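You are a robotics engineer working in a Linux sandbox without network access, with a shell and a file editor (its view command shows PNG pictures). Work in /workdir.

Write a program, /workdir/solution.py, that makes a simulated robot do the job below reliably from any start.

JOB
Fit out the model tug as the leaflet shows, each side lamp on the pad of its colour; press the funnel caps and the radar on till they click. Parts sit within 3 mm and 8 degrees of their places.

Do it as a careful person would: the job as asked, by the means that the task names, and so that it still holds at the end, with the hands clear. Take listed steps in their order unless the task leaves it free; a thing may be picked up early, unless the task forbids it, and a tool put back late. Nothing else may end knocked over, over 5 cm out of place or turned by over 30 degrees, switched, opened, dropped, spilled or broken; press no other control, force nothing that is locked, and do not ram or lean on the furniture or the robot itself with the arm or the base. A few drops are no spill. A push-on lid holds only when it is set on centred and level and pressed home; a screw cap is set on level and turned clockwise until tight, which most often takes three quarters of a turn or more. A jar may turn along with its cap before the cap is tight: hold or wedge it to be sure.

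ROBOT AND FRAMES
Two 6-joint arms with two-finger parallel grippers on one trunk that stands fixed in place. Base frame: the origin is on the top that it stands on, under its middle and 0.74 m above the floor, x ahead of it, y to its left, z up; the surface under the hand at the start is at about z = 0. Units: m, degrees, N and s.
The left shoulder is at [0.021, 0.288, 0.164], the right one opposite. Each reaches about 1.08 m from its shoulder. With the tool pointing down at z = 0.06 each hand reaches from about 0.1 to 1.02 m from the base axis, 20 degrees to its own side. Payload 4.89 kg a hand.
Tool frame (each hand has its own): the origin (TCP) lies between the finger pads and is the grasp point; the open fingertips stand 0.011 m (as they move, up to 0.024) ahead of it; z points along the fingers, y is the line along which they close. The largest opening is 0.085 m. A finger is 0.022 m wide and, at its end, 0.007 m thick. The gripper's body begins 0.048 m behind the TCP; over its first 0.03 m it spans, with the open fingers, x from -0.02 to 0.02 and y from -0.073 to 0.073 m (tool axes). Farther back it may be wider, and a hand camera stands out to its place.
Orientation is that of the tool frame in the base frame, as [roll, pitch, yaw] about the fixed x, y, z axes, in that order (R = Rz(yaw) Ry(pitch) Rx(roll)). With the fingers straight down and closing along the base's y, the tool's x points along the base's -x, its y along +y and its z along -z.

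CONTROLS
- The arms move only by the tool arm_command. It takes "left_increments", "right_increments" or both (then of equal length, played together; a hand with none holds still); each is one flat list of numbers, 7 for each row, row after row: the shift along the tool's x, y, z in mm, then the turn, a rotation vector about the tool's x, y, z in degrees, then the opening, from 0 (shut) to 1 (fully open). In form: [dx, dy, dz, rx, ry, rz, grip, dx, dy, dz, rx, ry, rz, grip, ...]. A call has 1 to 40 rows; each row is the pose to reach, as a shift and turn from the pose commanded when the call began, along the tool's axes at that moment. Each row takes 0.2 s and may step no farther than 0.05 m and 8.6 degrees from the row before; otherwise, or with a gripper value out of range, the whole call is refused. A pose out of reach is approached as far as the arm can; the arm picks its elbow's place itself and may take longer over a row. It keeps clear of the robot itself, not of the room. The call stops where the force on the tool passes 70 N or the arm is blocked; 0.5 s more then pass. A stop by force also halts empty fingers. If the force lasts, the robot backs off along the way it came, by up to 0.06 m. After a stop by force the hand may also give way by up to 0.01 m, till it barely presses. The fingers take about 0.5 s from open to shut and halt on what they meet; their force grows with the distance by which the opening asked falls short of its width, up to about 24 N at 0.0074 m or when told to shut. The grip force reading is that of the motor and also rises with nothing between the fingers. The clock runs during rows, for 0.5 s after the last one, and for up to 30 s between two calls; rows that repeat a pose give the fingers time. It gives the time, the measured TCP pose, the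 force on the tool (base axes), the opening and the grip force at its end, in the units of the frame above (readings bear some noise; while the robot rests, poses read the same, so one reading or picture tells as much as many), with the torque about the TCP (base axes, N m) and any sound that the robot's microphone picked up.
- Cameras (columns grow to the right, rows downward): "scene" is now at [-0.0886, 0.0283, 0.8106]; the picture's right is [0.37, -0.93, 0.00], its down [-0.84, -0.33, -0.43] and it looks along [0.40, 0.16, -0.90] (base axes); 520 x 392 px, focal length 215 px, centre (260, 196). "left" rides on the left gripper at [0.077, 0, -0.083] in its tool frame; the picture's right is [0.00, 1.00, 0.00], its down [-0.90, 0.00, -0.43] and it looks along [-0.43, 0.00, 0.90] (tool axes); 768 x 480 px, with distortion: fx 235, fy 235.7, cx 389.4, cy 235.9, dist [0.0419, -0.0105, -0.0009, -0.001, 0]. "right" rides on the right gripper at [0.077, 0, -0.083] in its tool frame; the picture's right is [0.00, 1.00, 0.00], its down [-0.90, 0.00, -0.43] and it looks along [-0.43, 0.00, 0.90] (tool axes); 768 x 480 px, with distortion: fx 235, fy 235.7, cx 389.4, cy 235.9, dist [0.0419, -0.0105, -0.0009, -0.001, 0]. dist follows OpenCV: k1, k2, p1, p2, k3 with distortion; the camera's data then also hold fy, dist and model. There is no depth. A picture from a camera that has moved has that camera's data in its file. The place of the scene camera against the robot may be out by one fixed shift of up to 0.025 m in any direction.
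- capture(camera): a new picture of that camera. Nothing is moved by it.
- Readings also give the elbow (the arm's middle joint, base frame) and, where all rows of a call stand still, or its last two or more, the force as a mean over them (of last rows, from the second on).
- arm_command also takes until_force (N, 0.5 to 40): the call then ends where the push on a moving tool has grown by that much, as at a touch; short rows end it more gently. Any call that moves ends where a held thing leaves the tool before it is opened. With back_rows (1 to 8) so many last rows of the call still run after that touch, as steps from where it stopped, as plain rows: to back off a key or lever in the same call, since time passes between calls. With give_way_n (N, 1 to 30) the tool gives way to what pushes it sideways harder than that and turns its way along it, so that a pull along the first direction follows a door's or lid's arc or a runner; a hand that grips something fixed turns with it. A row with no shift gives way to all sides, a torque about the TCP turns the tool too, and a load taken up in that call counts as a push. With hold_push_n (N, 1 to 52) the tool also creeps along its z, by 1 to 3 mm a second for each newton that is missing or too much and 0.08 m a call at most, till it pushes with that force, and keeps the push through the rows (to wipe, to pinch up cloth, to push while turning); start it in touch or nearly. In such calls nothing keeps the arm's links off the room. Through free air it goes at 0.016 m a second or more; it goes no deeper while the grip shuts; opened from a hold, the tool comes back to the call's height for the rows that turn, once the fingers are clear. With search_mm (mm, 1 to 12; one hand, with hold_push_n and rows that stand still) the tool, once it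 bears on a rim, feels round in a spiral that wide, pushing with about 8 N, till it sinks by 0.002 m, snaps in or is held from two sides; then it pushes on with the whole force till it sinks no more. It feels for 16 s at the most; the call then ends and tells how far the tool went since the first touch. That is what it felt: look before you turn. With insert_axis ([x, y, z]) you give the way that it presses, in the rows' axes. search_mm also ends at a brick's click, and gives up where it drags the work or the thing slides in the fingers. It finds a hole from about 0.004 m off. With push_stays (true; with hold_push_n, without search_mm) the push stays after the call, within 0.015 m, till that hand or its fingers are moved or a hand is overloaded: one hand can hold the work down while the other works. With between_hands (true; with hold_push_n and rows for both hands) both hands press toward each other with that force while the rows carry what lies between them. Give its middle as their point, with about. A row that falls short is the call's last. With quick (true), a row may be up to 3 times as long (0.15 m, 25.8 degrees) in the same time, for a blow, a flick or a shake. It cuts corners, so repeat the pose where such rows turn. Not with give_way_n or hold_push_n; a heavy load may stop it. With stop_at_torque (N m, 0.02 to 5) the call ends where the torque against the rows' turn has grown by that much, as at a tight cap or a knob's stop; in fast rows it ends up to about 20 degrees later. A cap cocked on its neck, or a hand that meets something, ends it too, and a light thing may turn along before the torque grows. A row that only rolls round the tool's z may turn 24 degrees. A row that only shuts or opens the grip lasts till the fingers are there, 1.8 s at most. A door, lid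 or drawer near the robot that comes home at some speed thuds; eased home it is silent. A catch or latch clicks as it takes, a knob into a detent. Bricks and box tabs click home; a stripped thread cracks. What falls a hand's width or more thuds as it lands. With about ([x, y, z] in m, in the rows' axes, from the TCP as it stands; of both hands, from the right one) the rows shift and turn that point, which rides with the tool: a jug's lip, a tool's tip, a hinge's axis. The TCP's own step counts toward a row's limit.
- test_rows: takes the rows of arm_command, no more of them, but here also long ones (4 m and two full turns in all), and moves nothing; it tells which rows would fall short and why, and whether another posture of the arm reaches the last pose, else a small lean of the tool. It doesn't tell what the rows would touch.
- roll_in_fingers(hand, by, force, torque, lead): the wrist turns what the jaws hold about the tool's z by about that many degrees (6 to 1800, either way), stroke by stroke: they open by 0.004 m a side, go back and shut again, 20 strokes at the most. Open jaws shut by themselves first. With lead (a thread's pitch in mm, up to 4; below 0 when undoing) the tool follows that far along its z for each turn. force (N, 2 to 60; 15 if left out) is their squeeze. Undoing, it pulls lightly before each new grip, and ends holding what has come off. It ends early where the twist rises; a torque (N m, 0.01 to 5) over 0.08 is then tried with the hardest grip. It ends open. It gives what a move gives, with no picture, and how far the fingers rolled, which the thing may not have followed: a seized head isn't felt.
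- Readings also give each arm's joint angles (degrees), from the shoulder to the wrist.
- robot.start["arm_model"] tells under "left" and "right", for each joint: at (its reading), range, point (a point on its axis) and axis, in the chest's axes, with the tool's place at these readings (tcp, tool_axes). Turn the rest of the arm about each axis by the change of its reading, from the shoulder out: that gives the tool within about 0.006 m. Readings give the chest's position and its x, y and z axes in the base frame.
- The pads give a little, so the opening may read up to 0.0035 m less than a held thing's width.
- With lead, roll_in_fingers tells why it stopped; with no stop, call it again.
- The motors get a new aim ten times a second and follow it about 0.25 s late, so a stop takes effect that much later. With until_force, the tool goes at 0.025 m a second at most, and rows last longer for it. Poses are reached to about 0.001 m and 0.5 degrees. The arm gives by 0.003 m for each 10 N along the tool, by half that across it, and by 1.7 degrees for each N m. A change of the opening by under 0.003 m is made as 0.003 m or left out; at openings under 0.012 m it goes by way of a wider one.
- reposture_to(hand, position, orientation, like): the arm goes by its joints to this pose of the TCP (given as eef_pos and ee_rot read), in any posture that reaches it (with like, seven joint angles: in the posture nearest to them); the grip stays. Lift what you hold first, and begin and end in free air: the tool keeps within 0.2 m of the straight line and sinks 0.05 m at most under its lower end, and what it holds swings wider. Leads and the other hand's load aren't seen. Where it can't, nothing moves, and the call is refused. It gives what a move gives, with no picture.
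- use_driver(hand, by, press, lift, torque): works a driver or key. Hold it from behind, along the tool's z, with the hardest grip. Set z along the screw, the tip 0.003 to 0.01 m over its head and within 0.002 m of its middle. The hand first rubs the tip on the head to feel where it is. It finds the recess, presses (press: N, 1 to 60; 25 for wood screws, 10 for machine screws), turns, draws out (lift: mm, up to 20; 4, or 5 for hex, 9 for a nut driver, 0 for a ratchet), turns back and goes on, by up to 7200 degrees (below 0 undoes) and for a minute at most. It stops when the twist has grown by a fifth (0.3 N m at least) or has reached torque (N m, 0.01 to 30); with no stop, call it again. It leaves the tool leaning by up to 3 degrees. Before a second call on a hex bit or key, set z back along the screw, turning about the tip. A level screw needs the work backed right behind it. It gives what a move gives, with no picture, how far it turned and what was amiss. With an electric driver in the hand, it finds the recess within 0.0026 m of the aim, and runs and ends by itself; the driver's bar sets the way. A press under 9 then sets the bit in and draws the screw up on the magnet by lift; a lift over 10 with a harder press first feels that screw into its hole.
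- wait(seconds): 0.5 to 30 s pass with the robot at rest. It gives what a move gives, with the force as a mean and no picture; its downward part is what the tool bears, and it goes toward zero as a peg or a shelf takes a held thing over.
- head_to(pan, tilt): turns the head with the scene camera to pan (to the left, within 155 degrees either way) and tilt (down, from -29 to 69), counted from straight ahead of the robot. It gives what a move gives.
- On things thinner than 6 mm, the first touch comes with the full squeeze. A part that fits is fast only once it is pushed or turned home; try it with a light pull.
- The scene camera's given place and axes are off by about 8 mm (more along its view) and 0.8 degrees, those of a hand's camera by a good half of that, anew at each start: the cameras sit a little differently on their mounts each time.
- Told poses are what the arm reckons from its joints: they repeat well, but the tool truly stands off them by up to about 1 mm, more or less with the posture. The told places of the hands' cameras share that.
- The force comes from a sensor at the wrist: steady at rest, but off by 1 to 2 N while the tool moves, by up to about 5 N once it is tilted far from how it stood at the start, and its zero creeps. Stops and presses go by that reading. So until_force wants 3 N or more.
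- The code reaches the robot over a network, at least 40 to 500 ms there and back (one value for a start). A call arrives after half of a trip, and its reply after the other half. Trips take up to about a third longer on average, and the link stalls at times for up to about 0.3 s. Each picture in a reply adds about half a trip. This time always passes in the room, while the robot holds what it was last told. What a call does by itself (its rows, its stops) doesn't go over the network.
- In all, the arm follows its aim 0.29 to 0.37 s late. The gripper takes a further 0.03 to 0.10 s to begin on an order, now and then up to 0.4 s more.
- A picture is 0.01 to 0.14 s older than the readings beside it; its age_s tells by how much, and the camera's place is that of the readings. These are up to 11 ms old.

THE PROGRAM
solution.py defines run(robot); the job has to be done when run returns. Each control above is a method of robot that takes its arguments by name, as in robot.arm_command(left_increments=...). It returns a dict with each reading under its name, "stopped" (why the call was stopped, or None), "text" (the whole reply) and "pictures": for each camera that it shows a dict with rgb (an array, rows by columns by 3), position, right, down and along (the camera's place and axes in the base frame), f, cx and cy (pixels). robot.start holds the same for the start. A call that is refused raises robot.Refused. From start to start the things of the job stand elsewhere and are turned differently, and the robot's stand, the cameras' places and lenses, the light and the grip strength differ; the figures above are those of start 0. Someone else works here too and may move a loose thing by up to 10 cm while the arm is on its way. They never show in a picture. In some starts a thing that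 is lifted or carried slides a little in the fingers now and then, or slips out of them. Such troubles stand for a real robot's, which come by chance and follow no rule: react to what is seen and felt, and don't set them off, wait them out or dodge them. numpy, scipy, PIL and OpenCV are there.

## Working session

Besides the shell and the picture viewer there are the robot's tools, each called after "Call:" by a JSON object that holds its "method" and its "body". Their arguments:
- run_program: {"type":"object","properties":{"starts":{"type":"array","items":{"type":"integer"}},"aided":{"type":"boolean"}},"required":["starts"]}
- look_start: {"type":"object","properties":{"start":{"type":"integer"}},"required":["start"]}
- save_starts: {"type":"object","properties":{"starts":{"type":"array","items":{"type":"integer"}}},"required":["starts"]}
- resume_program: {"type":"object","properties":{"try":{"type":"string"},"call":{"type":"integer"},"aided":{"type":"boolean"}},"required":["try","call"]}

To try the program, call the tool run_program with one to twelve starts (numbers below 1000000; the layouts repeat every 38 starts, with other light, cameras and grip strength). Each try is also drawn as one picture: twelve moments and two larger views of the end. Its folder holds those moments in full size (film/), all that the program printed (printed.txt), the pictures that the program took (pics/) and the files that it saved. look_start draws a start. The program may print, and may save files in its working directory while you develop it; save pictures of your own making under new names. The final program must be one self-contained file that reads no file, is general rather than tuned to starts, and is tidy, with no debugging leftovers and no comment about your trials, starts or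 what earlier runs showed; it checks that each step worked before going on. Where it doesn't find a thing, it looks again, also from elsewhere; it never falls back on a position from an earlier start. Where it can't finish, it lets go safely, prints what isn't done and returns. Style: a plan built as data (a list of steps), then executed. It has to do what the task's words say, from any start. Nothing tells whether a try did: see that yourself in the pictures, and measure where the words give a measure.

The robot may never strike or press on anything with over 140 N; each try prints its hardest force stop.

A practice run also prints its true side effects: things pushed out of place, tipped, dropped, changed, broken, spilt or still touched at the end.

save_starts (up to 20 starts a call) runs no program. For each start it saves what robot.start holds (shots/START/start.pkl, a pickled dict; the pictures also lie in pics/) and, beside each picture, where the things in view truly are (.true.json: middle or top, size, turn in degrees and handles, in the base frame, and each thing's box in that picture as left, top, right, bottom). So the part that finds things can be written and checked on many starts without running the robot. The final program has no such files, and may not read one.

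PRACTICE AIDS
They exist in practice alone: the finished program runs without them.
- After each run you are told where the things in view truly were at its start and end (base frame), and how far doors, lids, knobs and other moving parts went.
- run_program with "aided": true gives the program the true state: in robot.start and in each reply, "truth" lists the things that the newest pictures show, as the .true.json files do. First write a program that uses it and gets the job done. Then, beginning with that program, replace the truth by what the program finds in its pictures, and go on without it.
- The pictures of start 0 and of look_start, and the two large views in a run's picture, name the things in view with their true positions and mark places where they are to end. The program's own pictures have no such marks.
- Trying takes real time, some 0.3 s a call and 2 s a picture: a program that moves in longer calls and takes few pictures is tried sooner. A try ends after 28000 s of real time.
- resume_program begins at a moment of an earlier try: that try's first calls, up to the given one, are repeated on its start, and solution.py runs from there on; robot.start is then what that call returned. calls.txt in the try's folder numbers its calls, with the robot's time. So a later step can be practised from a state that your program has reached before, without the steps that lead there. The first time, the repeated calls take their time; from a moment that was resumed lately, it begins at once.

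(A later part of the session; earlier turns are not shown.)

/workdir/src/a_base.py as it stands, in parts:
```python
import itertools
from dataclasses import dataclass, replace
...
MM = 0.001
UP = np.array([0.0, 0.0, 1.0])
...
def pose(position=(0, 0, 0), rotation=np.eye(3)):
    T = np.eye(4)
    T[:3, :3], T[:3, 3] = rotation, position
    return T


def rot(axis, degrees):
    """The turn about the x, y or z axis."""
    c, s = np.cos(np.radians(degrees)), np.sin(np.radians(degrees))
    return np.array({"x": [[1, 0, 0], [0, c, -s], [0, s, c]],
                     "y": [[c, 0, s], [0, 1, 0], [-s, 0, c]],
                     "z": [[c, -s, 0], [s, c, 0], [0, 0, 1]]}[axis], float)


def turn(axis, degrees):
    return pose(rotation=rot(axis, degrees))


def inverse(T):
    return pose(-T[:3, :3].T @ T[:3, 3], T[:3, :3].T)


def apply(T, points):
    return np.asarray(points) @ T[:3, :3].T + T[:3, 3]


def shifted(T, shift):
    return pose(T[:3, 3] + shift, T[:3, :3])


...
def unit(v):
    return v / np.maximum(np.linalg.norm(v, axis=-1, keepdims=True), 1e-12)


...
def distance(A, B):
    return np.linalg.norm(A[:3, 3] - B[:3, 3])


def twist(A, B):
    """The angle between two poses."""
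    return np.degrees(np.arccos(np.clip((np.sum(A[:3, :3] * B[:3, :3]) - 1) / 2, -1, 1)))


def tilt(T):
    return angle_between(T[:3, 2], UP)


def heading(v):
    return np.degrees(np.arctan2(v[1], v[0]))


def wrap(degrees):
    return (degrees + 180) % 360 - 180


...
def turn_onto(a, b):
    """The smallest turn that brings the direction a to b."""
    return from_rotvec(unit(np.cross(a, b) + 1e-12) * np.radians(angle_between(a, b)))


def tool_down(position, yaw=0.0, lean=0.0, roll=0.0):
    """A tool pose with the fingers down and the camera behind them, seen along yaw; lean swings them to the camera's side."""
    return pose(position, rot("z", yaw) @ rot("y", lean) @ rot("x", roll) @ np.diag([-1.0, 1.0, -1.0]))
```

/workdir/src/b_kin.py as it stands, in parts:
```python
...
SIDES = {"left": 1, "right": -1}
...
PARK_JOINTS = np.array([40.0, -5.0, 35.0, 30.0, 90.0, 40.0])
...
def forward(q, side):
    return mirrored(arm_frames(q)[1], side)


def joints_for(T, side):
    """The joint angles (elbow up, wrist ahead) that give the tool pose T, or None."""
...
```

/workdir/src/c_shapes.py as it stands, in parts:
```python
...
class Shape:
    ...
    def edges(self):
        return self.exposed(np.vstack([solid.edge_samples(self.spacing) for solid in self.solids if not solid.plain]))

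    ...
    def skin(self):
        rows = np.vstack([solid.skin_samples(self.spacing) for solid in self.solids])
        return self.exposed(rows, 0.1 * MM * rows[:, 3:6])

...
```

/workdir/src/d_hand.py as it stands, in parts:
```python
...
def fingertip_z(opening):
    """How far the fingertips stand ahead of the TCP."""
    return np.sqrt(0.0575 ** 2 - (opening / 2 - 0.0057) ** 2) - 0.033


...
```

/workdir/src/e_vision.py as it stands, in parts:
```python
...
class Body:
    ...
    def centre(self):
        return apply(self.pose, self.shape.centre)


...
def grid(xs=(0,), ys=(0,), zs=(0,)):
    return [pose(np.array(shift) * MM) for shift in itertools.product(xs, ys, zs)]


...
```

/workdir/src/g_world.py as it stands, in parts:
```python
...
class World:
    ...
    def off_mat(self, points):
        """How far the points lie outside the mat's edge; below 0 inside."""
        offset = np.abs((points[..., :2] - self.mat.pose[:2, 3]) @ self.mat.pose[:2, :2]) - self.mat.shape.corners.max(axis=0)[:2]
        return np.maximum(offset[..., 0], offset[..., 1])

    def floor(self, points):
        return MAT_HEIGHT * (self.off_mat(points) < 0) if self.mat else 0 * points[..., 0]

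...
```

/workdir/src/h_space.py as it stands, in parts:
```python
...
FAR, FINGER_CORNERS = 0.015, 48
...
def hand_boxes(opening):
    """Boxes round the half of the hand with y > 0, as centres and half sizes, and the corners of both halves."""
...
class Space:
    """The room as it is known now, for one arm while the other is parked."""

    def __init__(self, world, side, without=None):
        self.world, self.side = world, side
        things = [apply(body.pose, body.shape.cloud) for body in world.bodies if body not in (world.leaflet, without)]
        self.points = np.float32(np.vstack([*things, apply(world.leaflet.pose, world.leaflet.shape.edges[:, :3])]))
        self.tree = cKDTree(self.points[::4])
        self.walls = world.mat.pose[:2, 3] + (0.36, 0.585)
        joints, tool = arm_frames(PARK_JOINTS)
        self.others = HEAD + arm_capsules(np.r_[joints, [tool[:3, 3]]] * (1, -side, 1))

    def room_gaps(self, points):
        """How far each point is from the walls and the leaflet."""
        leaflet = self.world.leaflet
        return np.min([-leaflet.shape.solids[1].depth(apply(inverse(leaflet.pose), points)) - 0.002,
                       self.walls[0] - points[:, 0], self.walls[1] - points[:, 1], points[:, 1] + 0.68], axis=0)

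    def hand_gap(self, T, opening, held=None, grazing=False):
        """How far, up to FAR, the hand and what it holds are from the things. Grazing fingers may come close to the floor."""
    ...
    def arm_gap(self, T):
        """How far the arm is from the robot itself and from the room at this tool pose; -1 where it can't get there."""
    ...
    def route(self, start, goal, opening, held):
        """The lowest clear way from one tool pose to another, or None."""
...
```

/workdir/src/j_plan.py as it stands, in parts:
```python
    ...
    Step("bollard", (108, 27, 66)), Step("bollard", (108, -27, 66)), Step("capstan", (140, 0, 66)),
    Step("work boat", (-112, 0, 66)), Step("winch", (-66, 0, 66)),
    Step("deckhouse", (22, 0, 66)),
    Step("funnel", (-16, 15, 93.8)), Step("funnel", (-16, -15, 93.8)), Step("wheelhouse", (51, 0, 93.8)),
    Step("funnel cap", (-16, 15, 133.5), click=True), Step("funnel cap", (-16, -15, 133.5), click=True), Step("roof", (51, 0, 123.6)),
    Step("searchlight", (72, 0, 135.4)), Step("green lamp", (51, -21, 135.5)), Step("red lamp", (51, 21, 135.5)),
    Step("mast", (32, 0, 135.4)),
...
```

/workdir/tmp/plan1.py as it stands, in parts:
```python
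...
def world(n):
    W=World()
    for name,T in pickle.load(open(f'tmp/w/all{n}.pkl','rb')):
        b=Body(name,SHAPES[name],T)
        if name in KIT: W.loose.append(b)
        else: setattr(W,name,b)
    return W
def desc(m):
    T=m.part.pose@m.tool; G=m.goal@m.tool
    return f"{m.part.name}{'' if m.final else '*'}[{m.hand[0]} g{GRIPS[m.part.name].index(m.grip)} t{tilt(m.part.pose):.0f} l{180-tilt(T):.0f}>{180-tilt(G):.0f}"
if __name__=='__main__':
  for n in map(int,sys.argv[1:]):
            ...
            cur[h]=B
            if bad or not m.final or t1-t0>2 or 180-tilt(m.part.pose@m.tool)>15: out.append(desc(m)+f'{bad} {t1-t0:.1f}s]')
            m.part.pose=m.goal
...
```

```bash
cd /workdir && export OMP_NUM_THREADS=1 && cat > src/i_moves.py <<'E'


# ---------------------------------------------------------------- choosing grasps

@dataclass(frozen=True)
class Grip:
    """Pads that close along the part's y, turned by one of the yaws, on a point and reach past it by depth; in mm.
    A rough grip only serves to bring the part to a better place."""
    yaws: tuple
    width: float
    point: tuple
    depth: float
    penalty: float = 0
    rough: bool = False


ANY, ACROSS, ALONG = tuple(range(0, 360, 15)), (0, 180), (90, 270)
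GRIPS = {
    "bollard": [Grip(ANY, 15.8, (0, 0, 18), 14)],
    "capstan": [Grip(ANY, 22, (0, 0, 22), 16)],
    "work boat": [Grip(ALONG, 24, (0, 0, 9), 7), Grip(ACROSS, 66, (0, 0, 9), 7, 2, rough=True)],
    "winch": [Grip(ACROSS, 42, (0, 0, 7), 5), Grip(ALONG, 28, (0, 0, 7), 5)],
    "deckhouse": [Grip(ACROSS, 58, (0, 0, 16), 12), Grip(ALONG, 32, (29, 0, 32.5), 3.5, 2, rough=True),
                  *(Grip(ACROSS, 58, (x, 0, 16), 12, 1, rough=True) for x in (-35, 35))],
    "funnel": [Grip(ANY, 22, (0, 0, 24), 12)],
    "wheelhouse": [Grip(ACROSS, 46, (-2, 0, 16), 12), Grip(ALONG, 49, (0.5, 0, 16), 12, 0.5)],
    "funnel cap": [Grip(ANY, 22.8, (0, 0, 7), 5.5)],
    "roof": [Grip(ACROSS, 58, (-2, 0, 7), 5.5), Grip(ALONG, 62, (1, 0, 7), 5.5, 0.5)],
    "searchlight": [Grip(ACROSS, 14, (0, 0, 17), 12), Grip(ALONG, 14, (0, 0, 17), 12, 1)],
    "red lamp": [Grip(ANY, 12.8, (0, 0, 11), 7)],
    "green lamp": [Grip(ANY, 12.8, (0, 0, 11), 7)],
    "mast": [Grip(ANY, 17.3, (0, 0, 9), 6), Grip(ANY, 18.2, (0, 0, 53.5), 9, 2)],
    "radar": [Grip(ACROSS, 37.6, (0, 0, 16.5), 10), Grip(ALONG, 16, (0, 0, 7), 5.5, 0.5)],
}
LET_GO = 0.007
# Leans of the tool against the part's axis: to fit it, to stand it up, and to shift it as it lies.
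FITTING, RIGHTING, SHIFTING = (0, 12, -12, 25, -25), (-35, -28, -20, 40, 55, 62, 70), (90, -90, 105, 75, -105, -75, 155, -155, 180)


@dataclass(frozen=True)
class Move:
    """How a hand takes a part, by which way it comes and leaves, and where it sets the part down."""
    hand: str
    part: Body
    grip: Grip
    yaw: float
    tool: np.ndarray  # in the part's frame
    opening: float = WIDEST
    way: np.ndarray = None
    goal: np.ndarray = None
    final: bool = False


def cheapest(options, *stages):
    """The lowest total cost among (cost, option) pairs and its option. Each stage adds to the cost and fills the option in."""
    heap = sorted((cost, k, 0, option) for k, (cost, option) in enumerate(options) if cost < np.inf)
    while heap:
        cost, k, done, option = heapq.heappop(heap)
        if done == len(stages):
            return cost + 0.1 * done, option
        extra, option = stages[done](option)
        if extra < np.inf:
            heapq.heappush(heap, (cost + extra - 0.1, k, done + 1, option))
    return np.inf, None


def standoff(part, T):
    """How far from a part at the pose T a hand stops to look, with its fingers clear of it."""
    return max(0.055, np.ptp(apply(T, part.shape.corners)[:, 2]) + 0.02)


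def corridor(T, way):
    return [shifted(T, way * share) for share in (0, 0.2, 0.5, 1)]


class Planner:
    def __init__(self, world, active, refused):
        self.world, self.active, self.refused = world, active, refused
        self.spaces = {hand: Space(world, side) for hand, side in SIDES.items()}

    def posture_cost(self, hand, T):
        """More for a leaning tool, a wound wrist or a stretched arm; infinite out of reach and where the arm was stopped before."""
        q = joints_for(T, SIDES[hand])
        if q is None or any(hand == name and distance(T, other) < 0.09 and twist(T, other) < 10 for name, other in self.refused):
            return np.inf
        return ((180 - tilt(T)) / 50) ** 2 + (q[5] / 220) ** 4 + max(0, 1 - q[2] / 70)

    def grasps(self, part, leans, grips):
        """(cost, move) for the grasps in reach, each as deep as the floor allows."""
        level = heading(part.pose[2, :3]) if part.name in ROUND else 0
        for grip in grips:
            width, depths = grip.width * MM, np.arange(grip.depth, 2.9, -0.5)
            pads = hand_boxes(round(width, 3))[2][:FINGER_CORNERS]
            for yaw, lean in itertools.product(np.add(grip.yaws, level), leans):
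                centred = tool_down(np.array(grip.point) * MM, yaw, lean)
                if (part.pose @ centred)[2, 2] > -0.3 or abs((part.pose @ centred)[2, 1]) > 0.7:
                    continue
                for aside in (0, 4, -4) if lean else (0,):
                    shifts = np.c_[np.full(len(depths), aside), 0 * depths, depths - fingertip_z(width) / MM] * MM
                    corners = apply(centred, pads + shifts[:, None])
                    placed = apply(part.pose, corners)
                    above_foot = corners[..., 2] if abs(lean) < 72 else np.inf
                    free = np.minimum(above_foot, placed[..., 2] - self.world.floor(placed)).min(axis=1) > 0.0011
                    if free.any():
                        tool = centred @ pose(shifts[free.argmax()])
                        cost = grip.penalty + 0.05 * abs(aside) + 4 * (1 / depths[free.argmax()] - 1 / grip.depth)
                        for hand in SIDES:
                            yield cost + self.posture_cost(hand, part.pose @ tool) + 0.3 * (hand != self.active), Move(hand, part, grip, yaw, tool)

    def move(self, part, leans, goals, level=None):
        """The cheapest move to one of the (cost, pose) pairs that goals gives for a grasp's yaw, or None. Level is that of a seat."""
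        vacated, settings = {hand: Space(self.world, side, part, level) for hand, side in SIDES.items()}, {}

        def taking(move):
            T, width = part.pose @ move.tool, move.grip.width * MM
            ways = standoff(part, part.pose) * unit(np.array([UP - T[:3, 1] * T[2, 1], -T[:3, 2]]))
            choices = itertools.product(np.minimum(width + np.array([0.018, 0.01]), WIDEST), ways)
            return cheapest([(0.1 * k, replace(move, opening=opening, way=way)) for k, (opening, way) in enumerate(choices)],
                            lambda choice: (self.spaces[choice.hand].cost(corridor(T, choice.way), choice.opening), choice))

        def setting(move):
            def clearance(goal):
                way = corridor(goal @ move.tool, UP * standoff(part, goal))
                return vacated[move.hand].cost(way, move.grip.width * MM + LET_GO), way[0]

            key = move.hand, move.grip, tuple((turn("z", -move.yaw) @ move.tool).round(5).ravel()), part.name in ROUND or move.yaw
            if key not in settings:
                settings[key] = cheapest([(cost + self.posture_cost(move.hand, goal @ move.tool), goal) for cost, goal in goals(move.yaw)], clearance)
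            cost, end = settings[key]
            return cost, None if end is None else replace(move, goal=end @ inverse(move.tool), final=level is not None)

        grips = [grip for grip in GRIPS[part.name] if level is None or not grip.rough]
        return cheapest(self.grasps(part, leans, grips), taking, setting)[1]

    def free_spots(self, part):
        """(cost, pose) for some places on the mat with room all round, the roomiest and nearest, at many turns."""
        spots = apply(self.world.mat.pose, [T[:3, 3] for T in grid(range(-120, 121, 20), range(-360, 361, 20), (MAT_HEIGHT / MM,))])
        space, size = Space(self.world, 1, part), np.ptp(part.shape.corners[:, :2], axis=0).max() / 2
        spots = spots[self.world.off_mat(spots) < -size - 0.012]
        room = np.minimum(cKDTree(space.points[:, :2]).query(spots[:, :2])[0], space.room_gaps(spots) - 0.03) - size
        costs = 0.03 / np.maximum(room, 0.001) + 2 * np.linalg.norm(spots - part.centre, axis=1) + 5 * spots[:, 1] ** 2
        chosen = []
        for k in np.argsort(costs):
            if room[k] > 0.012 and all(np.linalg.norm(spots[k] - other) > 0.05 for _, other in chosen):
                chosen.append((costs[k], spots[k]))
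        return [(cost - chosen[0][0], pose(spot, rot("z", spin))) for cost, spot in chosen[:10] for spin in ANY[::2]]

    def onto(self, part, seat):
        """The move of the part straight to its seat."""
        def goals(yaw):
            spins = np.subtract(ANY, yaw) if part.name in ROUND else ACROSS if part.name in TWO_WAY else (0,)
            return [(0, seat @ turn("z", spin)) for spin in spins]

        return self.move(part, FITTING, goals, seat[2, 3])

    def stand_up(self, part):
        """The move that stands the part upright on a free spot."""
        places = self.free_spots(part)
        return self.move(part, FITTING + RIGHTING, lambda yaw: [(cost, place @ turn("z", -yaw)) for cost, place in places])

    def lay_aside(self, part):
        """The move that lays the part on a free spot, turned so that a hand can stand it up from there."""
        def goals(yaw):
            options = []
            for half_turn in ACROSS:
                turned = turn("y", -90) @ turn("z", half_turn - yaw)
                resting = pose(-apply(turned, part.shape.centre) * (1, 1, 0) - UP * apply(turned, part.shape.corners)[:, 2].min()) @ turned
                options += [(cost, place @ resting) for cost, place in places]
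            return options

        righting = tool_down((0, 0, 0.025), 0, -28)
        places = [(cost + min(self.posture_cost(hand, place @ righting) + space.cost([place @ righting], 0.04) for hand, space in self.spaces.items()), place)
                  for cost, place in self.free_spots(part)]
        return self.move(part, SHIFTING, goals)

    def next_move(self, parts, seat):
        """The next move toward getting one of these like parts onto the seat, or None."""
        parts = sorted(parts, key=lambda part: tilt(part.pose) / 30 - SIDES.get(self.active, 0) * part.centre[1])
        plannings = (lambda part: self.onto(part, seat), self.stand_up, self.lay_aside)
        return next(filter(None, (planning(part) for planning in plannings for part in parts)), None)
E
python3 - <<'E'
s=open('/workdir/src/a_base.py').read()
s=s.replace('import itertools','import heapq\nimport itertools',1); open('/workdir/src/a_base.py','w').write(s)
s=open('/workdir/src/h_space.py').read()
s=s.replace('''    """The room as it is known now, for one arm while the other is parked."""

    def __init__(self, world, side, without=None):''','''    """The room as it is known now, for one arm while the other is parked. The fingers may come close to what lies at a seat's level."""

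    def __init__(self, world, side, without=None, level=None):''')
s=s.replace('''        self.tree = cKDTree(self.points[::4])
''','''        self.tree = cKDTree(self.points[::4])
        if level is not None:
            self.points[np.abs(self.points[:, 2] - level) < 0.007, 2] -= 0.007
''')
open('/workdir/src/h_space.py','w').write(s)
E
timeout 550 python3 tmp/plan1.py 39 42 44 45 48 51 53 55 > tmp/a.txt 2>&1 & timeout 550 python3 tmp/plan1.py 60 61 64 66 68 69 70 75 >tmp/b.txt 2>&1; wait; cat tmp/a.txt tmp/b.txt
```

```text
39 8s capstan[r g0 t0 l25>22 0.4s] deckhouse*[r g3 t0 l12>12 0.7s] wheelhouse[r g0 t10 l22>25 0.0s] radar*[r g0 t90 l35>55 0.6s]
42 10s bollard*[r g0 t84 l6>0 0.5s] bollard*[r g0 t90 l35>55 0.7s] capstan*[r g0 t84 l49>35 0.6s] work boat[r g0 t0 l25>25 0.3s] funnel*[r g0 t90 l35>55 0.4s] mast[l g0 t0 l12>12 2.3s] radar*[l g0 t90 l1>0 0.5s] radar*[l g0 t90 l28>62 0.4s]
44 8s bollard*[l g0 t81 l9>0 0.8s] bollard*[l g0 t90 l35>55 0.9s] wheelhouse[l g0 t14 l28>24 0.1s] searchlight*[l g0 t92 l2>0 0.5s] searchlight*[l g0 t90 l35>55 0.4s] NONE:radar
45 7s deckhouse[r g0 t0 l25>25 0.2s] funnel cap[r g0 t28 l16>12 0.1s] green lamp[r g0 t1 l26>25 0.4s] mast[r g0 t0 l12>12 3.3s] NONE:radar
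48 5s funnel cap[l g0 t32 l15>23 0.1s] funnel cap[r g0 t37 l25>7 0.1s] mast[l g0 t0 l12>12 2.0s] NONE:radar
51 11s deckhouse*[r g1 t8 l18>25 0.6s] funnel[r g0 t0 l25>25 1.8s] funnel*[r g0 t90 l32>62 0.4s] searchlight*[l g1 t90 l2>0 0.3s] searchlight*[l g1 t90 l35>55 0.5s] mast*[l g0 t89 l16>15 0.7s] mast*[l g1 t90 l35>55 0.6s] radar*[l g0 t89 l34>55 0.3s]
53 7s funnel*[r g0 t90 l55>35 0.7s] funnel cap[r g0 t30 l30>6 0.1s] radar*[r g0 t91 l1>0 0.4s] radar*[r g0 t90 l35>55 0.7s]
55 8s capstan[r g0 t0 l25>25 0.2s] funnel cap[l g0 t0 l0>0 NOROUTE1 0.4s] searchlight*[l g1 t89 l16>15 0.4s] searchlight*[l g1 t90 l35>55 0.3s] radar*[r g0 t90 l35>55 NOPARK 0.5s]
60 12s bollard*[r g0 t82 l8>0 0.6s] bollard*[l g0 t90 l35>55 0.4s] capstan*[l g0 t82 l27>15 0.7s] capstan*[l g0 t90 l35>55 1.0s] mast[l g0 t0 l12>12 3.3s] NONE:radar
61 6s NONE:bollard NONE:radar
64 8s deckhouse*[r g3 t10 l31>28 0.9s] funnel cap[r g0 t39 l27>12 0.1s] mast*[l g0 t89 l1>0 0.5s] mast*[r g1 t90 l55>35 0.6s] NONE:radar
66 11s capstan*[l g0 t84 l21>15 0.6s] capstan*[l g0 t90 l35>55 1.2s] work boat[r g0 t1 l1>1 NOPARK 0.0s] deckhouse[r g0 t9 l29>25 0.1s] funnel[r g0 t0 l25>24 0.4s] searchlight*[r g1 t89 l34>55 0.3s] mast[r g0 t0 l12>12 2.5s] radar*[r g0 t89 l34>55 0.5s]
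68 8s bollard[l g0 t0 l25>24 1.0s] capstan[l g0 t0 l25>24 1.2s] wheelhouse*[l g1 t12 l45>55 0.8s] funnel cap[r g0 t32 l32>1 0.1s] NONE:radar
69 7s work boat*[l g0 t22 l29>20 0.2s] funnel cap[r g0 t30 l30>2 0.1s] mast[r g0 t0 l12>11 2.0s] radar*[r g0 t90 l55>35 0.6s]
70 11s bollard*[r g0 t83 l7>0 0.8s] bollard*[r g0 t90 l35>55 0.9s] NONE:bollard capstan*[r g0 t85 l50>35 0.8s] red lamp[l g0 t0 l12>12 2.4s] radar*[l g0 t89 l1>0 0.4s] radar*[l g0 t90 l55>35 0.8s]
75 11s funnel*[l g0 t90 l31>62 0.3s] funnel*[l g0 t90 l15>15 0.6s] funnel*[l g0 t90 l55>35 1.1s] funnel cap[r g0 t26 l26>0 0.1s] searchlight*[r g0 t109 l6>15 0.5s] searchlight*[r g0 t90 l35>55 0.5s] radar*[r g0 t89 l1>0 0.4s] radar*[l g0 t90 l35>55 NOROUTE1 0.3s]
```

```bash
cd /workdir && export OMP_NUM_THREADS=1 && cat > tmp/plan2.py <<'E'
exec(open('tmp/plan1.py').read().split("if __name__")[0])
def why(W,b,leans,n=6):
    P=Planner(W,None,[])
    G=sorted(P.grasps(b,leans,GRIPS[b.name]),key=lambda p:p[0]); print('  grasps',len(G),sum(c<np.inf for c,_ in G))
    for c,m in G[:n]:
        if c==np.inf: break
        T=b.pose@m.tool; w=m.grip.width*MM
        print('   ',round(c,2),m.hand,GRIPS[b.name].index(m.grip),round(m.yaw),'lean',round(180-tilt(T)),round(180-tilt(m.tool)),'arm',round(1000*P.spaces[m.hand].arm_gap(T)),'hand',[round(1000*P.spaces[m.hand].hand_gap(T,w+s,grazing=True),1) for s in(.01,.018)],round(1000*Space(W,SIDES[m.hand],b).hand_gap(T,w+.01,grazing=True),1))
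if __name__=='__main__':
  for n in (44,45,48,60,61,68):
    W=world(n); b=[b for b in W.loose if b.name=='radar'][0]; W.loose=[b]
    print(n,b.centre*1000,'z',b.pose[:3,2],'y',b.pose[:3,1],'offmat',W.off_mat(b.centre)*1000); why(W,b,RIGHTING+SHIFTING,4)
  for n in (61,70):
    W=world(n)
    for b in W.loose:
        if b.name=='bollard' and not Planner(W,None,[]).next_move([b],W.hull.pose@PLAN[0].place):
            print(n,b.centre*1000,'z',b.pose[:3,2],'offmat',W.off_mat(b.centre)*1000,[(o.name,(o.centre*1000).round()) for o in W.bodies if o is not b and np.linalg.norm(o.centre-b.centre)<.06]); why(W,b,FITTING+RIGHTING+SHIFTING)
E
python3 tmp/plan2.py
```

```text
44 [ 354.17 -260.09   15.82] z [-1.   -0.07 -0.  ] y [ 0.07 -0.98 -0.19] offmat -74.9238837825209
  grasps 0 0
45 [ 345.45 -129.45   14.43] z [-0.97  0.24  0.03] y [0.24 0.95 0.19] offmat -129.56060225072736
  grasps 0 0
48 [ 486.61 -141.84    7.42] z [0.98 0.22 0.01] y [ 0.22 -0.96 -0.19] offmat 11.946173518105258
  grasps 0 0
60 [ 447.16 -293.86    7.29] z [-0.31  0.84 -0.44] y [ 0.94  0.34 -0.  ] offmat 22.75574600838845
  grasps 0 0
61 [ 486.75 -122.77    8.65] z [-0.58 -0.8   0.12] y [ 0.76 -0.59 -0.28] offmat 12.261238107161649
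  grasps 0 0
68 [ 443.5  -299.32    7.61] z [ 0.4  -0.79 -0.47] y [-0.89 -0.46  0.  ] offmat 18.56278585884072
  grasps 0 0
61 [492.11 -28.97   7.11] z [ 0.99 -0.1   0.13] offmat 17.732220087803896 []
  grasps 66 63
    0.7 left 0 120 lean 7 90 arm 91 hand [np.float64(-4.2), np.float64(-4.1)] -4.2
    0.7 right 0 120 lean 7 90 arm 92 hand [np.float64(-4.2), np.float64(-4.1)] -4.2
    0.77 left 0 120 lean 8 75 arm 34 hand [np.float64(-15.9), np.float64(-15.9)] -15.9
    0.77 right 0 120 lean 8 75 arm 34 hand [np.float64(-15.9), np.float64(-15.9)] -15.9
    0.85 left 0 120 lean 7 90 arm 88 hand [np.float64(-7.6), np.float64(-7.6)] -7.6
    0.85 right 0 120 lean 7 90 arm 88 hand [np.float64(-7.6), np.float64(-7.6)] -7.6
70 [485.44 -42.54   6.57] z [-0.99  0.05 -0.1 ] offmat 10.511030335930649 [('bollard', array([494.,  -3.,   7.]))]
  grasps 0 0
```

```bash
cd /workdir && export OMP_NUM_THREADS=1 && python3 - <<'E'
s=open('/workdir/src/i_moves.py').read()
s=s.replace('''    "bollard": [Grip(ANY, 15.8, (0, 0, 18), 14)],
    "capstan": [Grip(ANY, 22, (0, 0, 22), 16)],''','''    "bollard": [Grip(ANY, 15.8, (0, 0, 18), 14), Grip(ANY, 12.6, (0, 0, 4), 5, 1, rough=True)],
    "capstan": [Grip(ANY, 22, (0, 0, 22), 16), Grip(ANY, 17.6, (0, 0, 6), 6, 1, rough=True)],''')
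s=s.replace('''    "funnel": [Grip(ANY, 22, (0, 0, 24), 12)],''','''    "funnel": [Grip(ANY, 22, (0, 0, 24), 12), *(Grip(ANY, 22, (0, 0, z), 8, 1, rough=True) for z in (10, 34))],''')
s=s.replace('''Grip(ANY, 18.2, (0, 0, 53.5), 9, 2)],''','''Grip(ANY, 18.2, (0, 0, 53.5), 9, 2), Grip(ANY, 10.6, (0, 0, 32), 7, 1, rough=True)],''')
s=s.replace('''Grip(ALONG, 16, (0, 0, 7), 5.5, 0.5)],''','''Grip(ALONG, 16, (0, 0, 7), 5.5, 0.5),
              Grip((-11, 11, 169, 191), 38, (0, 0, 16.5), 10, 0.2, rough=True)],''')
s=s.replace('''# Leans of the tool against the part's axis: to fit it, to stand it up, and to shift it as it lies.
FITTING, RIGHTING, SHIFTING = (0, 12, -12, 25, -25), (-35, -28, -20, 40, 55, 62, 70), (90, -90, 105, 75, -105, -75, 155, -155, 180)''','''# Leans of the tool against a part's axis, to fit it and to stand it up, and against the vertical, to shift it as it lies.
FITTING, RIGHTING, SHIFTING = (0, 12, -12, 25, -25), (-35, -28, -20, 40, 55, 62, 70), (0, 14, -14, 28, -28)''')
s=s.replace("for aside in (0, 4, -4) if lean else (0,):","for aside in (0, 4, -4, 8, -8)[:1 + 2 * (lean != 0) + 2 * (abs(lean) > 72)]:")
s=s.replace("return self.move(part, SHIFTING, goals)","return self.move(part, [side * (tilt(part.pose) + lean) for side in (1, -1) for lean in SHIFTING], goals)")
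open('/workdir/src/i_moves.py','w').write(s)
E
sed -i "s/if bad or not m.final or t1-t0>2 or 180-tilt(m.part.pose@m.tool)>15:/if bad or not m.final or t1-t0>4:/" tmp/plan1.py
timeout 550 python3 tmp/plan1.py 44 45 48 55 66 > tmp/a.txt 2>&1 & timeout 550 python3 tmp/plan1.py 60 61 68 70 75 >tmp/b.txt 2>&1; wait; cat tmp/a.txt tmp/b.txt
```

```text
44 9s bollard*[l g0 t81 l0>9 0.9s] bollard*[l g0 t90 l35>55 0.8s] searchlight*[l g0 t92 l1>2 0.5s] searchlight*[l g0 t90 l35>55 0.3s] radar*[l g2 t90 l35>55 0.3s]
45 8s radar*[r g2 t89 l14>13 0.9s] radar*[r g2 t90 l35>55 0.7s]
48 5s NONE:radar
55 9s funnel cap[l g0 t0 l0>0 NOROUTE1 0.5s] searchlight*[l g1 t89 l14>13 0.5s] searchlight*[l g1 t90 l35>55 0.3s] radar*[r g0 t90 l35>55 NOPARK 0.5s]
66 11s capstan*[l g1 t84 l14>8 NOROUTE1 1.0s] capstan*[l g0 t90 l35>55 1.3s] work boat[r g0 t1 l1>1 NOPARK 0.0s] searchlight*[r g1 t89 l34>55 0.3s] radar*[r g0 t89 l34>55 0.6s]
60 12s bollard*[r g0 t82 l0>8 1.0s] bollard*[l g0 t90 l35>55 0.4s] capstan*[l g1 t82 l28>20 1.7s] capstan*[l g0 t90 l35>55 0.8s] NONE:radar
61 7s bollard*[r g1 t83 l14>7 0.9s] bollard*[r g0 t90 l35>55 0.8s] NONE:radar
68 8s wheelhouse*[l g1 t12 l45>55 0.9s] NONE:radar
70 12s bollard*[r g0 t83 l0>7 0.9s] bollard*[r g0 t90 l35>55 0.9s] bollard*[r g1 t96 l0>6 0.4s] bollard*[r g0 t90 l35>55 0.9s] capstan*[r g0 t85 l50>35 0.8s] radar*[l g0 t89 l0>1 0.3s] radar*[l g0 t90 l55>35 0.7s]
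75 12s funnel*[l g0 t90 l31>62 0.7s] funnel*[l g0 t90 l28>28 1.4s] funnel*[l g0 t90 l35>55 1.8s] searchlight*[r g0 t109 l5>19 0.5s] searchlight*[r g0 t90 l35>55 0.5s] radar*[r g0 t89 l0>1 0.4s] radar*[l g0 t90 l35>55 NOROUTE1 0.3s]
```

```bash
cd /workdir && export OMP_NUM_THREADS=1 && cat > tmp/t.py <<'E'
exec(open('tmp/plan2.py').read().split("if __name__=='__main__':\n  for n in (44")[0])
for n in (48,60,61,68):
    W=world(n); b=[b for b in W.loose if b.name=='radar'][0]; W.loose=[b]
    c=apply(b.pose,b.shape.corners)
    print(n,b.centre*1000,'z',b.pose[:3,2],'y',b.pose[:3,1],'offmat',W.off_mat(b.centre)*1000,'low',(c[:,2]-W.floor(c)).min()*1000,'bar',apply(b.pose,[[0,-.0188,.0165],[0,.0188,.0165]])*1000,W.off_mat(apply(b.pose,[[0,-.0188,.0165],[0,.0188,.0165]]))*1000); why(W,b,[s*(tilt(b.pose)+l) for s in(1,-1) for l in SHIFTING],4)
E
python3 tmp/t.py
```

```text
48 [ 486.61 -141.84    7.42] z [0.98 0.22 0.01] y [ 0.22 -0.96 -0.19] offmat 11.946173518105258 low -0.6888875136548496 bar [[ 488.89 -122.44   11.13]
 [ 497.01 -158.42    3.86]] [14.25 22.34]
  grasps 44 33
    0.77 right 2 169 lean 0 89 arm 70 hand [np.float64(-2.5), np.float64(-9.7)] -2.5
    0.77 left 2 169 lean 0 89 arm 58 hand [np.float64(-2.5), np.float64(-9.7)] -2.5
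    0.87 left 2 -11 lean 0 89 arm 58 hand [np.float64(-32.6), np.float64(-32.6)] -32.6
    0.97 right 2 169 lean 0 89 arm 66 hand [np.float64(-5.9), np.float64(-5.9)] -5.9
60 [ 447.16 -293.86    7.29] z [-0.31  0.84 -0.44] y [ 0.94  0.34 -0.  ] offmat 22.75574600838845 low -1.215390758524027 bar [[ 427.49 -294.77    4.5 ]
 [ 462.85 -281.99    4.32]] [ 3.08 38.45]
  grasps 0 0
61 [ 486.75 -122.77    8.65] z [-0.58 -0.8   0.12] y [ 0.76 -0.59 -0.28] offmat 12.261238107161649 low -0.5100434789487617 bar [[ 468.75 -116.87   14.72]
 [ 497.17 -139.11    4.15]] [-5.73 22.66]
  grasps 0 0
68 [ 443.5  -299.32    7.61] z [ 0.4  -0.79 -0.47] y [-0.89 -0.46  0.  ] offmat 18.56278585884072 low -0.8642311054802547 bar [[ 462.85 -295.85    4.53]
 [ 429.4  -313.03    4.65]] [37.91  4.44]
  grasps 0 0
```

```bash
cd /workdir && export OMP_NUM_THREADS=1 && cat > src/i_moves.py <<'E'


# ---------------------------------------------------------------- choosing grasps

@dataclass(frozen=True)
class Grip:
    """Pads that close along the part's y, turned by one of the yaws, on a point (x, z), and reach past it by depth; in mm."""
    yaws: tuple
    width: float
    point: tuple
    depth: float
    penalty: float = 0


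ANY, ACROSS, ALONG = tuple(range(0, 360, 15)), (0, 180), (90, 270)
GRIPS = {
    "bollard": [Grip(ANY, 15.8, (0, 18), 14)],
    "capstan": [Grip(ANY, 22, (0, 22), 16)],
    "work boat": [Grip(ALONG, 24, (0, 9), 7)],
    "winch": [Grip(ACROSS, 42, (0, 7), 5), Grip(ALONG, 28, (0, 7), 5)],
    "deckhouse": [Grip(ACROSS, 58, (0, 16), 12)],
    "funnel": [Grip(ANY, 22, (0, 24), 12)],
    "wheelhouse": [Grip(ACROSS, 46, (-2, 16), 12), Grip(ALONG, 49, (0.5, 16), 12, 0.5)],
    "funnel cap": [Grip(ANY, 22.8, (0, 7), 5.5)],
    "roof": [Grip(ACROSS, 58, (-2, 7), 5.5), Grip(ALONG, 62, (1, 7), 5.5, 0.5)],
    "searchlight": [Grip(ACROSS, 14, (0, 17), 12), Grip(ALONG, 14, (0, 17), 12, 1)],
    "red lamp": [Grip(ANY, 12.8, (0, 11), 7)],
    "green lamp": [Grip(ANY, 12.8, (0, 11), 7)],
    "mast": [Grip(ANY, 17.3, (0, 9), 6), Grip(ANY, 18.2, (0, 53.5), 9, 2)],
    "radar": [Grip(ACROSS, 37.6, (0, 16.5), 10), Grip(ALONG, 16, (0, 7), 5.5, 0.5)],
}
LET_GO, TIP_ROOM = 0.007, 0.0011
# Leans of the tool against a part's axis, to fit it and to stand it up.
FITTING, RIGHTING = (0, 12, -12, 25, -25), (-35, -28, -20, 40, 55, 62, 70)


@dataclass(frozen=True)
class Move:
    """How a hand takes a part, by which way it comes and leaves, and where it sets the part down."""
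    hand: str
    part: Body
    tool: np.ndarray  # in the part's frame
    width: float
    opening: float = WIDEST
    way: np.ndarray = None
    goal: np.ndarray = None
    final: bool = False


def cheapest(options, *stages):
    """The lowest total cost among (cost, option) pairs and its option. Each stage adds to the cost and fills the option in."""
    heap = sorted((cost, k, 0, option) for k, (cost, option) in enumerate(options) if cost < np.inf)
    while heap:
        cost, k, done, option = heapq.heappop(heap)
        if done == len(stages):
            return cost + 0.1 * done, option
        extra, option = stages[done](option)
        if extra < np.inf:
            heapq.heappush(heap, (cost + extra - 0.1, k, done + 1, option))
    return np.inf, None


def standoff(part, T):
    """How far from a part at the pose T a hand stops to look, with its fingers clear of it."""
    return max(0.055, np.ptp(apply(T, part.shape.corners)[:, 2]) + 0.02)


def corridor(T, way):
    return [shifted(T, way * share) for share in (0, 0.2, 0.5, 1)]


def finger_corners(*openings):
    return np.vstack([hand_boxes(round(opening, 3))[2][:FINGER_CORNERS] for opening in openings])


def pinch(points):
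    """Where pads, their tips at z = 0, meet these points: middle, width and how askew; None if they would slide off."""
    wide, inner = (points[(np.abs(points[:, 0]) < 0.0105 - margin) & (points[:, 2] < -margin)] for margin in (0, 0.002))
    if len(inner) < 10 or max(wide[:, 1].max() - inner[:, 1].max(), inner[:, 1].min() - wide[:, 1].min()) > 0.0008:
        return None
    low, high = wide[:, 1].min(), wide[:, 1].max()
    one, other = (wide[np.abs(wide[:, 1] - side) < 0.0005][:, ::2] for side in (low, high))
    return (low + high) / 2, high - low, cKDTree(one).query(other)[0].min() / (high - low)


class Planner:
    def __init__(self, world, active, refused):
        self.world, self.active, self.refused = world, active, refused
        self.spaces = {hand: Space(world, side) for hand, side in SIDES.items()}

    def posture_cost(self, hand, T):
        """More for a leaning tool, a wound wrist or a stretched arm; infinite out of reach and where a move went wrong before."""
        q = joints_for(T, SIDES[hand])
        if q is None or any(hand == name and distance(T, other) < 0.015 and twist(T, other) < 10 for name, other in self.refused):
            return np.inf
        return ((180 - tilt(T)) / 50) ** 2 + (q[5] / 220) ** 4 + max(0, 1 - q[2] / 70)

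    def heights(self, points):
        return (points[..., 2] - self.world.floor(points)).min(axis=-1)

    def grasps(self, part, leans):
        """(cost, tool in the part's frame, width) for the part's grips, each as deep as the floor allows."""
        level = heading(part.pose[2, :3])
        for grip in GRIPS[part.name]:
            width, depths, yaws = grip.width * MM, np.arange(grip.depth, 2.9, -0.5), np.add(grip.yaws, level * (part.name in ROUND))
            if tilt(part.pose) > 45:
                yaws = [yaw for yaw in (level, level + 180) if np.abs(wrap(yaws - yaw)).min() < 20]
            for yaw, lean in itertools.product(yaws, leans):
                centred = tool_down((grip.point[0] * MM, 0, grip.point[1] * MM), yaw, lean)
                for aside in (0, 4, -4)[:3 if lean else 1] if (part.pose @ centred)[2, 2] < -0.3 else ():
                    shifts = np.c_[np.full(len(depths), aside), 0 * depths, depths - fingertip_z(width) / MM] * MM
                    corners = apply(centred, finger_corners(width) + shifts[:, None])
                    free = np.minimum(corners[..., 2].min(axis=1), self.heights(apply(part.pose, corners))) > TIP_ROOM
                    if free.any():
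                        cost = grip.penalty + 0.05 * abs(aside) + 4 * (1 / depths[free.argmax()] - 1 / grip.depth)
                        yield cost, centred @ pose(shifts[free.argmax()]), width

    def pinches(self, part):
        """(cost, tool in the part's frame, width) for any pinch from above that will hold, for a part that none of its grips can take."""
        surface, reach = np.r_[part.shape.skin[:, :3], part.shape.edges[:, :3]], 0.7 * part.shape.radius
        yaws = np.add(ANY, heading(self.world.mat.pose[:3, 0]))
        for yaw, lean, roll, aside in itertools.product(yaws, (0, 20, -20), (0, 14, -14), np.linspace(-reach, reach, 9)):
            centred = tool_down(part.centre, yaw, lean, roll) @ pose((aside, 0, 0))
            points = apply(inverse(centred) @ part.pose, surface)
            for depth in np.arange(0.008, -0.7 * reach, -0.001):
                contact = pinch(points - (0, 0, depth))
                if contact is None or contact[1] > 0.075:
                    break
                middle, width, askew = contact
                T = centred @ pose((0, middle, depth - fingertip_z(width)))
                if self.heights(apply(T, finger_corners(width, width + 0.01))) > TIP_ROOM:
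                    if askew < 0.3:
                        yield 4 * askew + 0.5 * abs(aside) / reach - 100 * depth, inverse(part.pose) @ T, width
                    break

    def move(self, part, grasps, goals, level=None):
        """The cheapest move with one of the grasps to one of the (cost, pose) goals, or None. Level is that of a seat."""
        vacated, settings = {hand: Space(self.world, side, part, level) for hand, side in SIDES.items()}, {}

        def taking(move):
            T = part.pose @ move.tool
            ways = standoff(part, part.pose) * unit(np.array([UP - T[:3, 1] * T[2, 1], -T[:3, 2]]))
            choices = itertools.product(np.minimum(move.width + np.array([0.018, 0.01]), WIDEST), ways)
            return cheapest([(0.1 * k, replace(move, opening=opening, way=way)) for k, (opening, way) in enumerate(choices)],
                            lambda choice: (self.spaces[choice.hand].cost(corridor(T, choice.way), choice.opening), choice))

        def setting(move):
            def clearance(T):
                return vacated[move.hand].cost(corridor(T, UP * standoff(part, T @ inverse(move.tool))), move.width + LET_GO), T

            spun = part.name in ROUND and tilt(goals[0][1]) < 45
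            tool = turn("z", -heading(move.tool[:3, 1])) @ move.tool if spun else move.tool
            key = move.hand, move.width, tuple(tool.round(5).ravel())
            if key not in settings:
                settings[key] = cheapest([(cost + self.posture_cost(move.hand, goal @ tool), goal @ tool) for cost, goal in goals], clearance)
            cost, end = settings[key]
            return cost, None if end is None else replace(move, goal=end @ inverse(move.tool), final=level is not None)

        return cheapest([(cost + self.posture_cost(hand, part.pose @ tool) + 0.3 * (hand != self.active), Move(hand, part, tool, width))
                         for cost, tool, width in grasps for hand in SIDES], taking, setting)[1]

    def free_places(self, part):
        """(cost, pose) for some spots on the mat with room all round, the roomiest and nearest, at many turns."""
        spots = apply(self.world.mat.pose, [T[:3, 3] for T in grid(range(-120, 121, 20), range(-360, 361, 20), (MAT_HEIGHT / MM,))])
        space, size = Space(self.world, 1, part), np.ptp(part.shape.corners[:, :2], axis=0).max() / 2
        spots = spots[self.world.off_mat(spots) < -size - 0.025]
        room = np.minimum(cKDTree(space.points[:, :2]).query(spots[:, :2])[0], space.room_gaps(spots) - 0.03) - size
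        costs = 0.04 / np.maximum(room, 0.001) + 2 * np.linalg.norm(spots - part.centre, axis=1) + 5 * spots[:, 1] ** 2
        chosen = []
        for k in np.argsort(costs):
            if all(np.linalg.norm(spots[k] - other) > 0.05 for _, other in chosen):
                chosen.append((costs[k], spots[k]))
        return [(cost - chosen[0][0], pose(spot, rot("z", spin))) for cost, spot in chosen[:10] for spin in ANY[::2]]

    def onto(self, part, seat):
        """The move of a standing part straight to its seat."""
        spins = ANY if part.name in ROUND else ACROSS if part.name in TWO_WAY else (0,)
        grasps = self.grasps(part, FITTING) if tilt(part.pose) < 45 else []
        return self.move(part, grasps, [(0, seat @ turn("z", spin)) for spin in spins], seat[2, 3])

    def stand_up(self, part):
        """The move that stands the part upright on a free spot."""
        return self.move(part, self.grasps(part, FITTING + RIGHTING), self.free_places(part))

    def shift(self, part):
        """The move that brings the part to a free spot, standing or lying level, and turned so that a hand can go on from there."""
        axis, standing = part.pose[:3, 2], tilt(part.pose) < 45
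        flat = rot("z", 180 - heading(axis)) @ part.pose[:3, :3]
        turned = pose(rotation=np.eye(3) if standing else turn_onto(flat[:, 2], np.array([-1.0, 0, 0])) @ flat)
        resting = shifted(turned, -apply(turned, part.shape.centre) * (1, 1, 0) - UP * apply(turned, part.shape.corners)[:, 2].min())
        next_grasp = tool_down((0, 0, 0.025), 0, 0 if standing else -28)
        goals = [(cost + min(self.posture_cost(hand, place @ next_grasp) + space.cost([place @ next_grasp], 0.04)
                             for hand, space in self.spaces.items()), place @ resting) for cost, place in self.free_places(part)]
        return self.move(part, self.pinches(part), goals)

    def next_move(self, parts, seat):
        """The next move toward getting one of these like parts onto the seat, or None."""
        parts = sorted(parts, key=lambda part: tilt(part.pose) / 30 - SIDES.get(self.active, 0) * part.centre[1])
        plannings = (lambda part: self.onto(part, seat), self.stand_up, self.shift)
        return next(filter(None, (planning(part) for planning in plannings for part in parts)), None)
E
sed -i 's/ g{GRIPS\[m.part.name\].index(m.grip)}/ w{m.width*1000:.0f}/; s/m.grip.width\*MM/m.width/' tmp/plan1.py
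timeout 550 python3 tmp/plan1.py 39 42 44 45 48 51 53 55 > tmp/a.txt 2>&1 & timeout 550 python3 tmp/plan1.py 60 61 64 66 68 69 70 75 >tmp/b.txt 2>&1; wait; cat tmp/a.txt tmp/b.txt
```

```text
39 8s deckhouse*[r w72 t0 l14>14 1.4s] radar*[r w38 t90 l35>55 0.6s]
42 14s bollard*[r w16 t84 l0>6 2.9s] bollard*[r w16 t90 l35>55 0.6s] capstan*[r w22 t84 l49>35 0.6s] funnel*[r w22 t90 l35>55 0.4s] radar*[l w38 t90 l0>0 1.9s] radar*[r w38 t90 l28>62 0.5s]
44 13s bollard*[l w13 t81 l0>9 3.0s] bollard*[l w16 t90 l35>55 0.8s] searchlight*[l w28 t92 l0>2 2.8s] searchlight*[l w14 t90 l35>55 0.4s] radar*[l w38 t90 l35>55 0.3s]
45 11s radar*[r w39 t89 l20>19 3.5s] radar*[r w38 t90 l35>55 0.6s]
48 8s radar*[l w39 t89 l0>1 1.8s] radar*[l w38 t90 l35>55 0.7s]
51 15s NONE:deckhouse funnel*[l w48 t90 l0>0 2.3s] funnel*[l w22 t90 l35>55 0.8s] searchlight*[r w14 t90 l35>55 0.1s] mast*[r w63 t89 l0>1 2.0s] mast*[r w18 t90 l35>55 0.5s] radar*[l w38 t89 l34>55 0.3s]
53 8s funnel*[r w22 t90 l55>35 0.5s] radar*[r w38 t91 l0>1 1.8s] radar*[r w38 t90 l35>55 0.7s]
55 12s funnel cap[l w23 t0 l0>0 NOROUTE1 0.5s] searchlight*[l w15 t89 l20>19 NOROUTE1 3.1s] searchlight*[l w14 t90 l35>55 0.7s] radar*[r w38 t90 l35>55 NOPARK 0.6s]
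60 29s bollard*[r w13 t82 l0>8 2.9s] bollard*[l w16 t90 l35>55 0.4s] capstan*[l w30 t82 l20>16 4.0s] capstan*[l w22 t90 l35>55 0.6s] radar*[l w22 t116 l14>13 11.9s] radar*[l w38 t90 l35>55 0.5s]
61 13s bollard*[r w16 t83 l20>13 3.1s] bollard*[r w16 t90 l35>55 0.9s] radar*[r w21 t83 l0>7 2.6s] radar*[r w38 t90 l35>55 1.0s]
64 13s deckhouse*[r w39 t10 l24>30 1.4s] mast*[l w18 t89 l0>1 1.3s] mast*[r w18 t90 l35>55 0.5s] radar*[r w33 t89 l20>20 3.9s] radar*[r w38 t90 l35>55 0.7s]
66 13s capstan*[l w18 t84 l20>14 NOROUTE1 3.7s] capstan*[l w22 t90 l35>55 0.9s] work boat[r w24 t1 l1>1 NOPARK 0.0s] searchlight*[r w14 t89 l27>62 0.3s] radar*[r w38 t89 l34>55 0.6s]
68 12s wheelhouse*[l w49 t12 l45>55 0.7s] radar*[r w22 t118 l14>14 4.5s] radar*[r w38 t90 l28>62 0.7s]
69 7s work boat*[l w24 t22 l29>20 0.1s] radar*[r w38 t90 l55>35 0.7s]
70 19s bollard*[r w16 t83 l0>7 3.4s] bollard*[r w16 t90 l35>55 0.8s] bollard*[r w13 t96 l0>6 3.0s] bollard*[r w16 t90 l35>55 0.8s] capstan*[r w22 t85 l50>35 0.7s] radar*[l w38 t89 l0>1 1.9s] radar*[l w38 t90 l55>35 0.8s]
75 18s funnel*[l w23 t90 l20>20 NOROUTE1 2.8s] funnel*[l w22 t90 l55>35 0.8s] funnel*[l w22 t90 l0>0 1.5s] funnel*[l w22 t90 l35>55 0.7s] searchlight*[r w15 t109 l0>19 2.6s] searchlight*[r w14 t90 l35>55 0.6s] radar*[r w33 t89 l0>1 1.9s] radar*[r w38 t90 l35>55 0.7s]
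```

```bash
cd /workdir && export OMP_NUM_THREADS=1 && cat > tmp/t.py <<'E'
exec(open('tmp/plan1.py').read().split("if __name__")[0])
W=world(51); b=[b for b in W.loose if b.name=='deckhouse'][0]
print(b.centre*1000,b.pose[:3,:3],W.off_mat(b.centre),[(o.name,(o.centre*1000).round()) for o in W.bodies if o is not b and np.linalg.norm(o.centre-b.centre)<.12])
P=Planner(W,None,[]); G=sorted(P.pinches(b),key=lambda g:g[0]); print(len(G))
R=[]
for c,tool,w in G:
    T=b.pose@tool
    for h in SIDES: R.append((round(P.spaces[h].arm_gap(T)*1000),round(P.spaces[h].hand_gap(T,w+.01,grazing=True)*1000,1),h,round(w*1000),round(c,2),round(180-tilt(T))))
print(sorted(R)[::-1][:12])
for n,name,h in ((55,'funnel cap','left'),(66,'capstan','left'),(75,'funnel','left')):
    W=world(n)
    for b in [b for b in W.loose if b.name==name]:
        m=Planner(W,None,[]).next_move([b],W.hull.pose@PLAN[0].place)
        A=shifted(m.part.pose@m.tool,m.way); S=Space(W,SIDES[m.hand]); pk=forward(PARK_JOINTS,SIDES[m.hand])
        print(n,m.hand,A[:3,3],joints_for(A,SIDES[m.hand]),S.arm_gap(A),S.arm_gap(pk),S.route(pk,A,m.opening,None) is not None,[round(1000*S.arm_gap(shifted(A,UP*z))) for z in (.03,.06,.1,.15,.2)])
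E
python3 tmp/t.py
```

```text
[183.49 422.54  24.94] [[ 0.37 -0.92 -0.13]
 [ 0.93  0.38 -0.  ]
 [ 0.05 -0.12  0.99]] 0.01106270734609055 []
216
[(0, np.float32(5.2), 'right', 66, np.float64(0.45), 14), (-7, np.float32(4.6), 'right', 69, np.float64(0.4), 14), (-7, np.float32(4.6), 'right', 69, np.float64(0.4), 14), (-9, np.float32(4.9), 'right', 66, np.float64(0.68), 14), (-12, np.float32(4.8), 'right', 70, np.float64(0.37), 0), (-12, np.float32(4.8), 'right', 62, np.float64(0.62), 0), (-12, np.float32(4.8), 'right', 62, np.float64(0.62), 0), (-13, np.float32(4.8), 'right', 62, np.float64(0.62), 0), (-14, np.float32(5.2), 'right', 73, np.float64(0.92), 14), (-14, np.float32(5.2), 'right', 73, np.float64(0.92), 14), (-21, np.float32(4.8), 'right', 70, np.float64(0.37), 0), (-22, np.float32(5.0), 'right', 63, np.float64(0.72), 0)]
55 right [ 0.27 -0.43  0.09] [-32.67 -30.74 149.2  109.07  97.58 -43.75] 0.041084559577042365 0.09400000000000001 True [39, 43, 57, 77, 94]
55 left [ 0.25 -0.27  0.09] [ 63.47  36.17  80.58 116.74  90.    12.36] 0.0714716699549731 0.026507958577155773 False [72, 75, 86, 64, 16]
66 left [ 0.18 -0.36  0.08] [  66.05   49.79   57.18   98.58   71.78 -115.25] 0.008280753533285244 0.02668687024501177 False [8, 8, 9, 21, 41]
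75 left [ 0.16 -0.25  0.08] [ 70.19  32.02  88.67 120.7   90.    70.18] 0.019582575644286844 0.025318878434323296 False [23, 26, 29, 33, 17]
75 left [ 0.16 -0.33  0.08] [  66.23   44.99   66.05  102.7    71.76 -115.11] 0.007828526691473867 0.025318878434323296 False [8, 10, 12, 24, 44]
```

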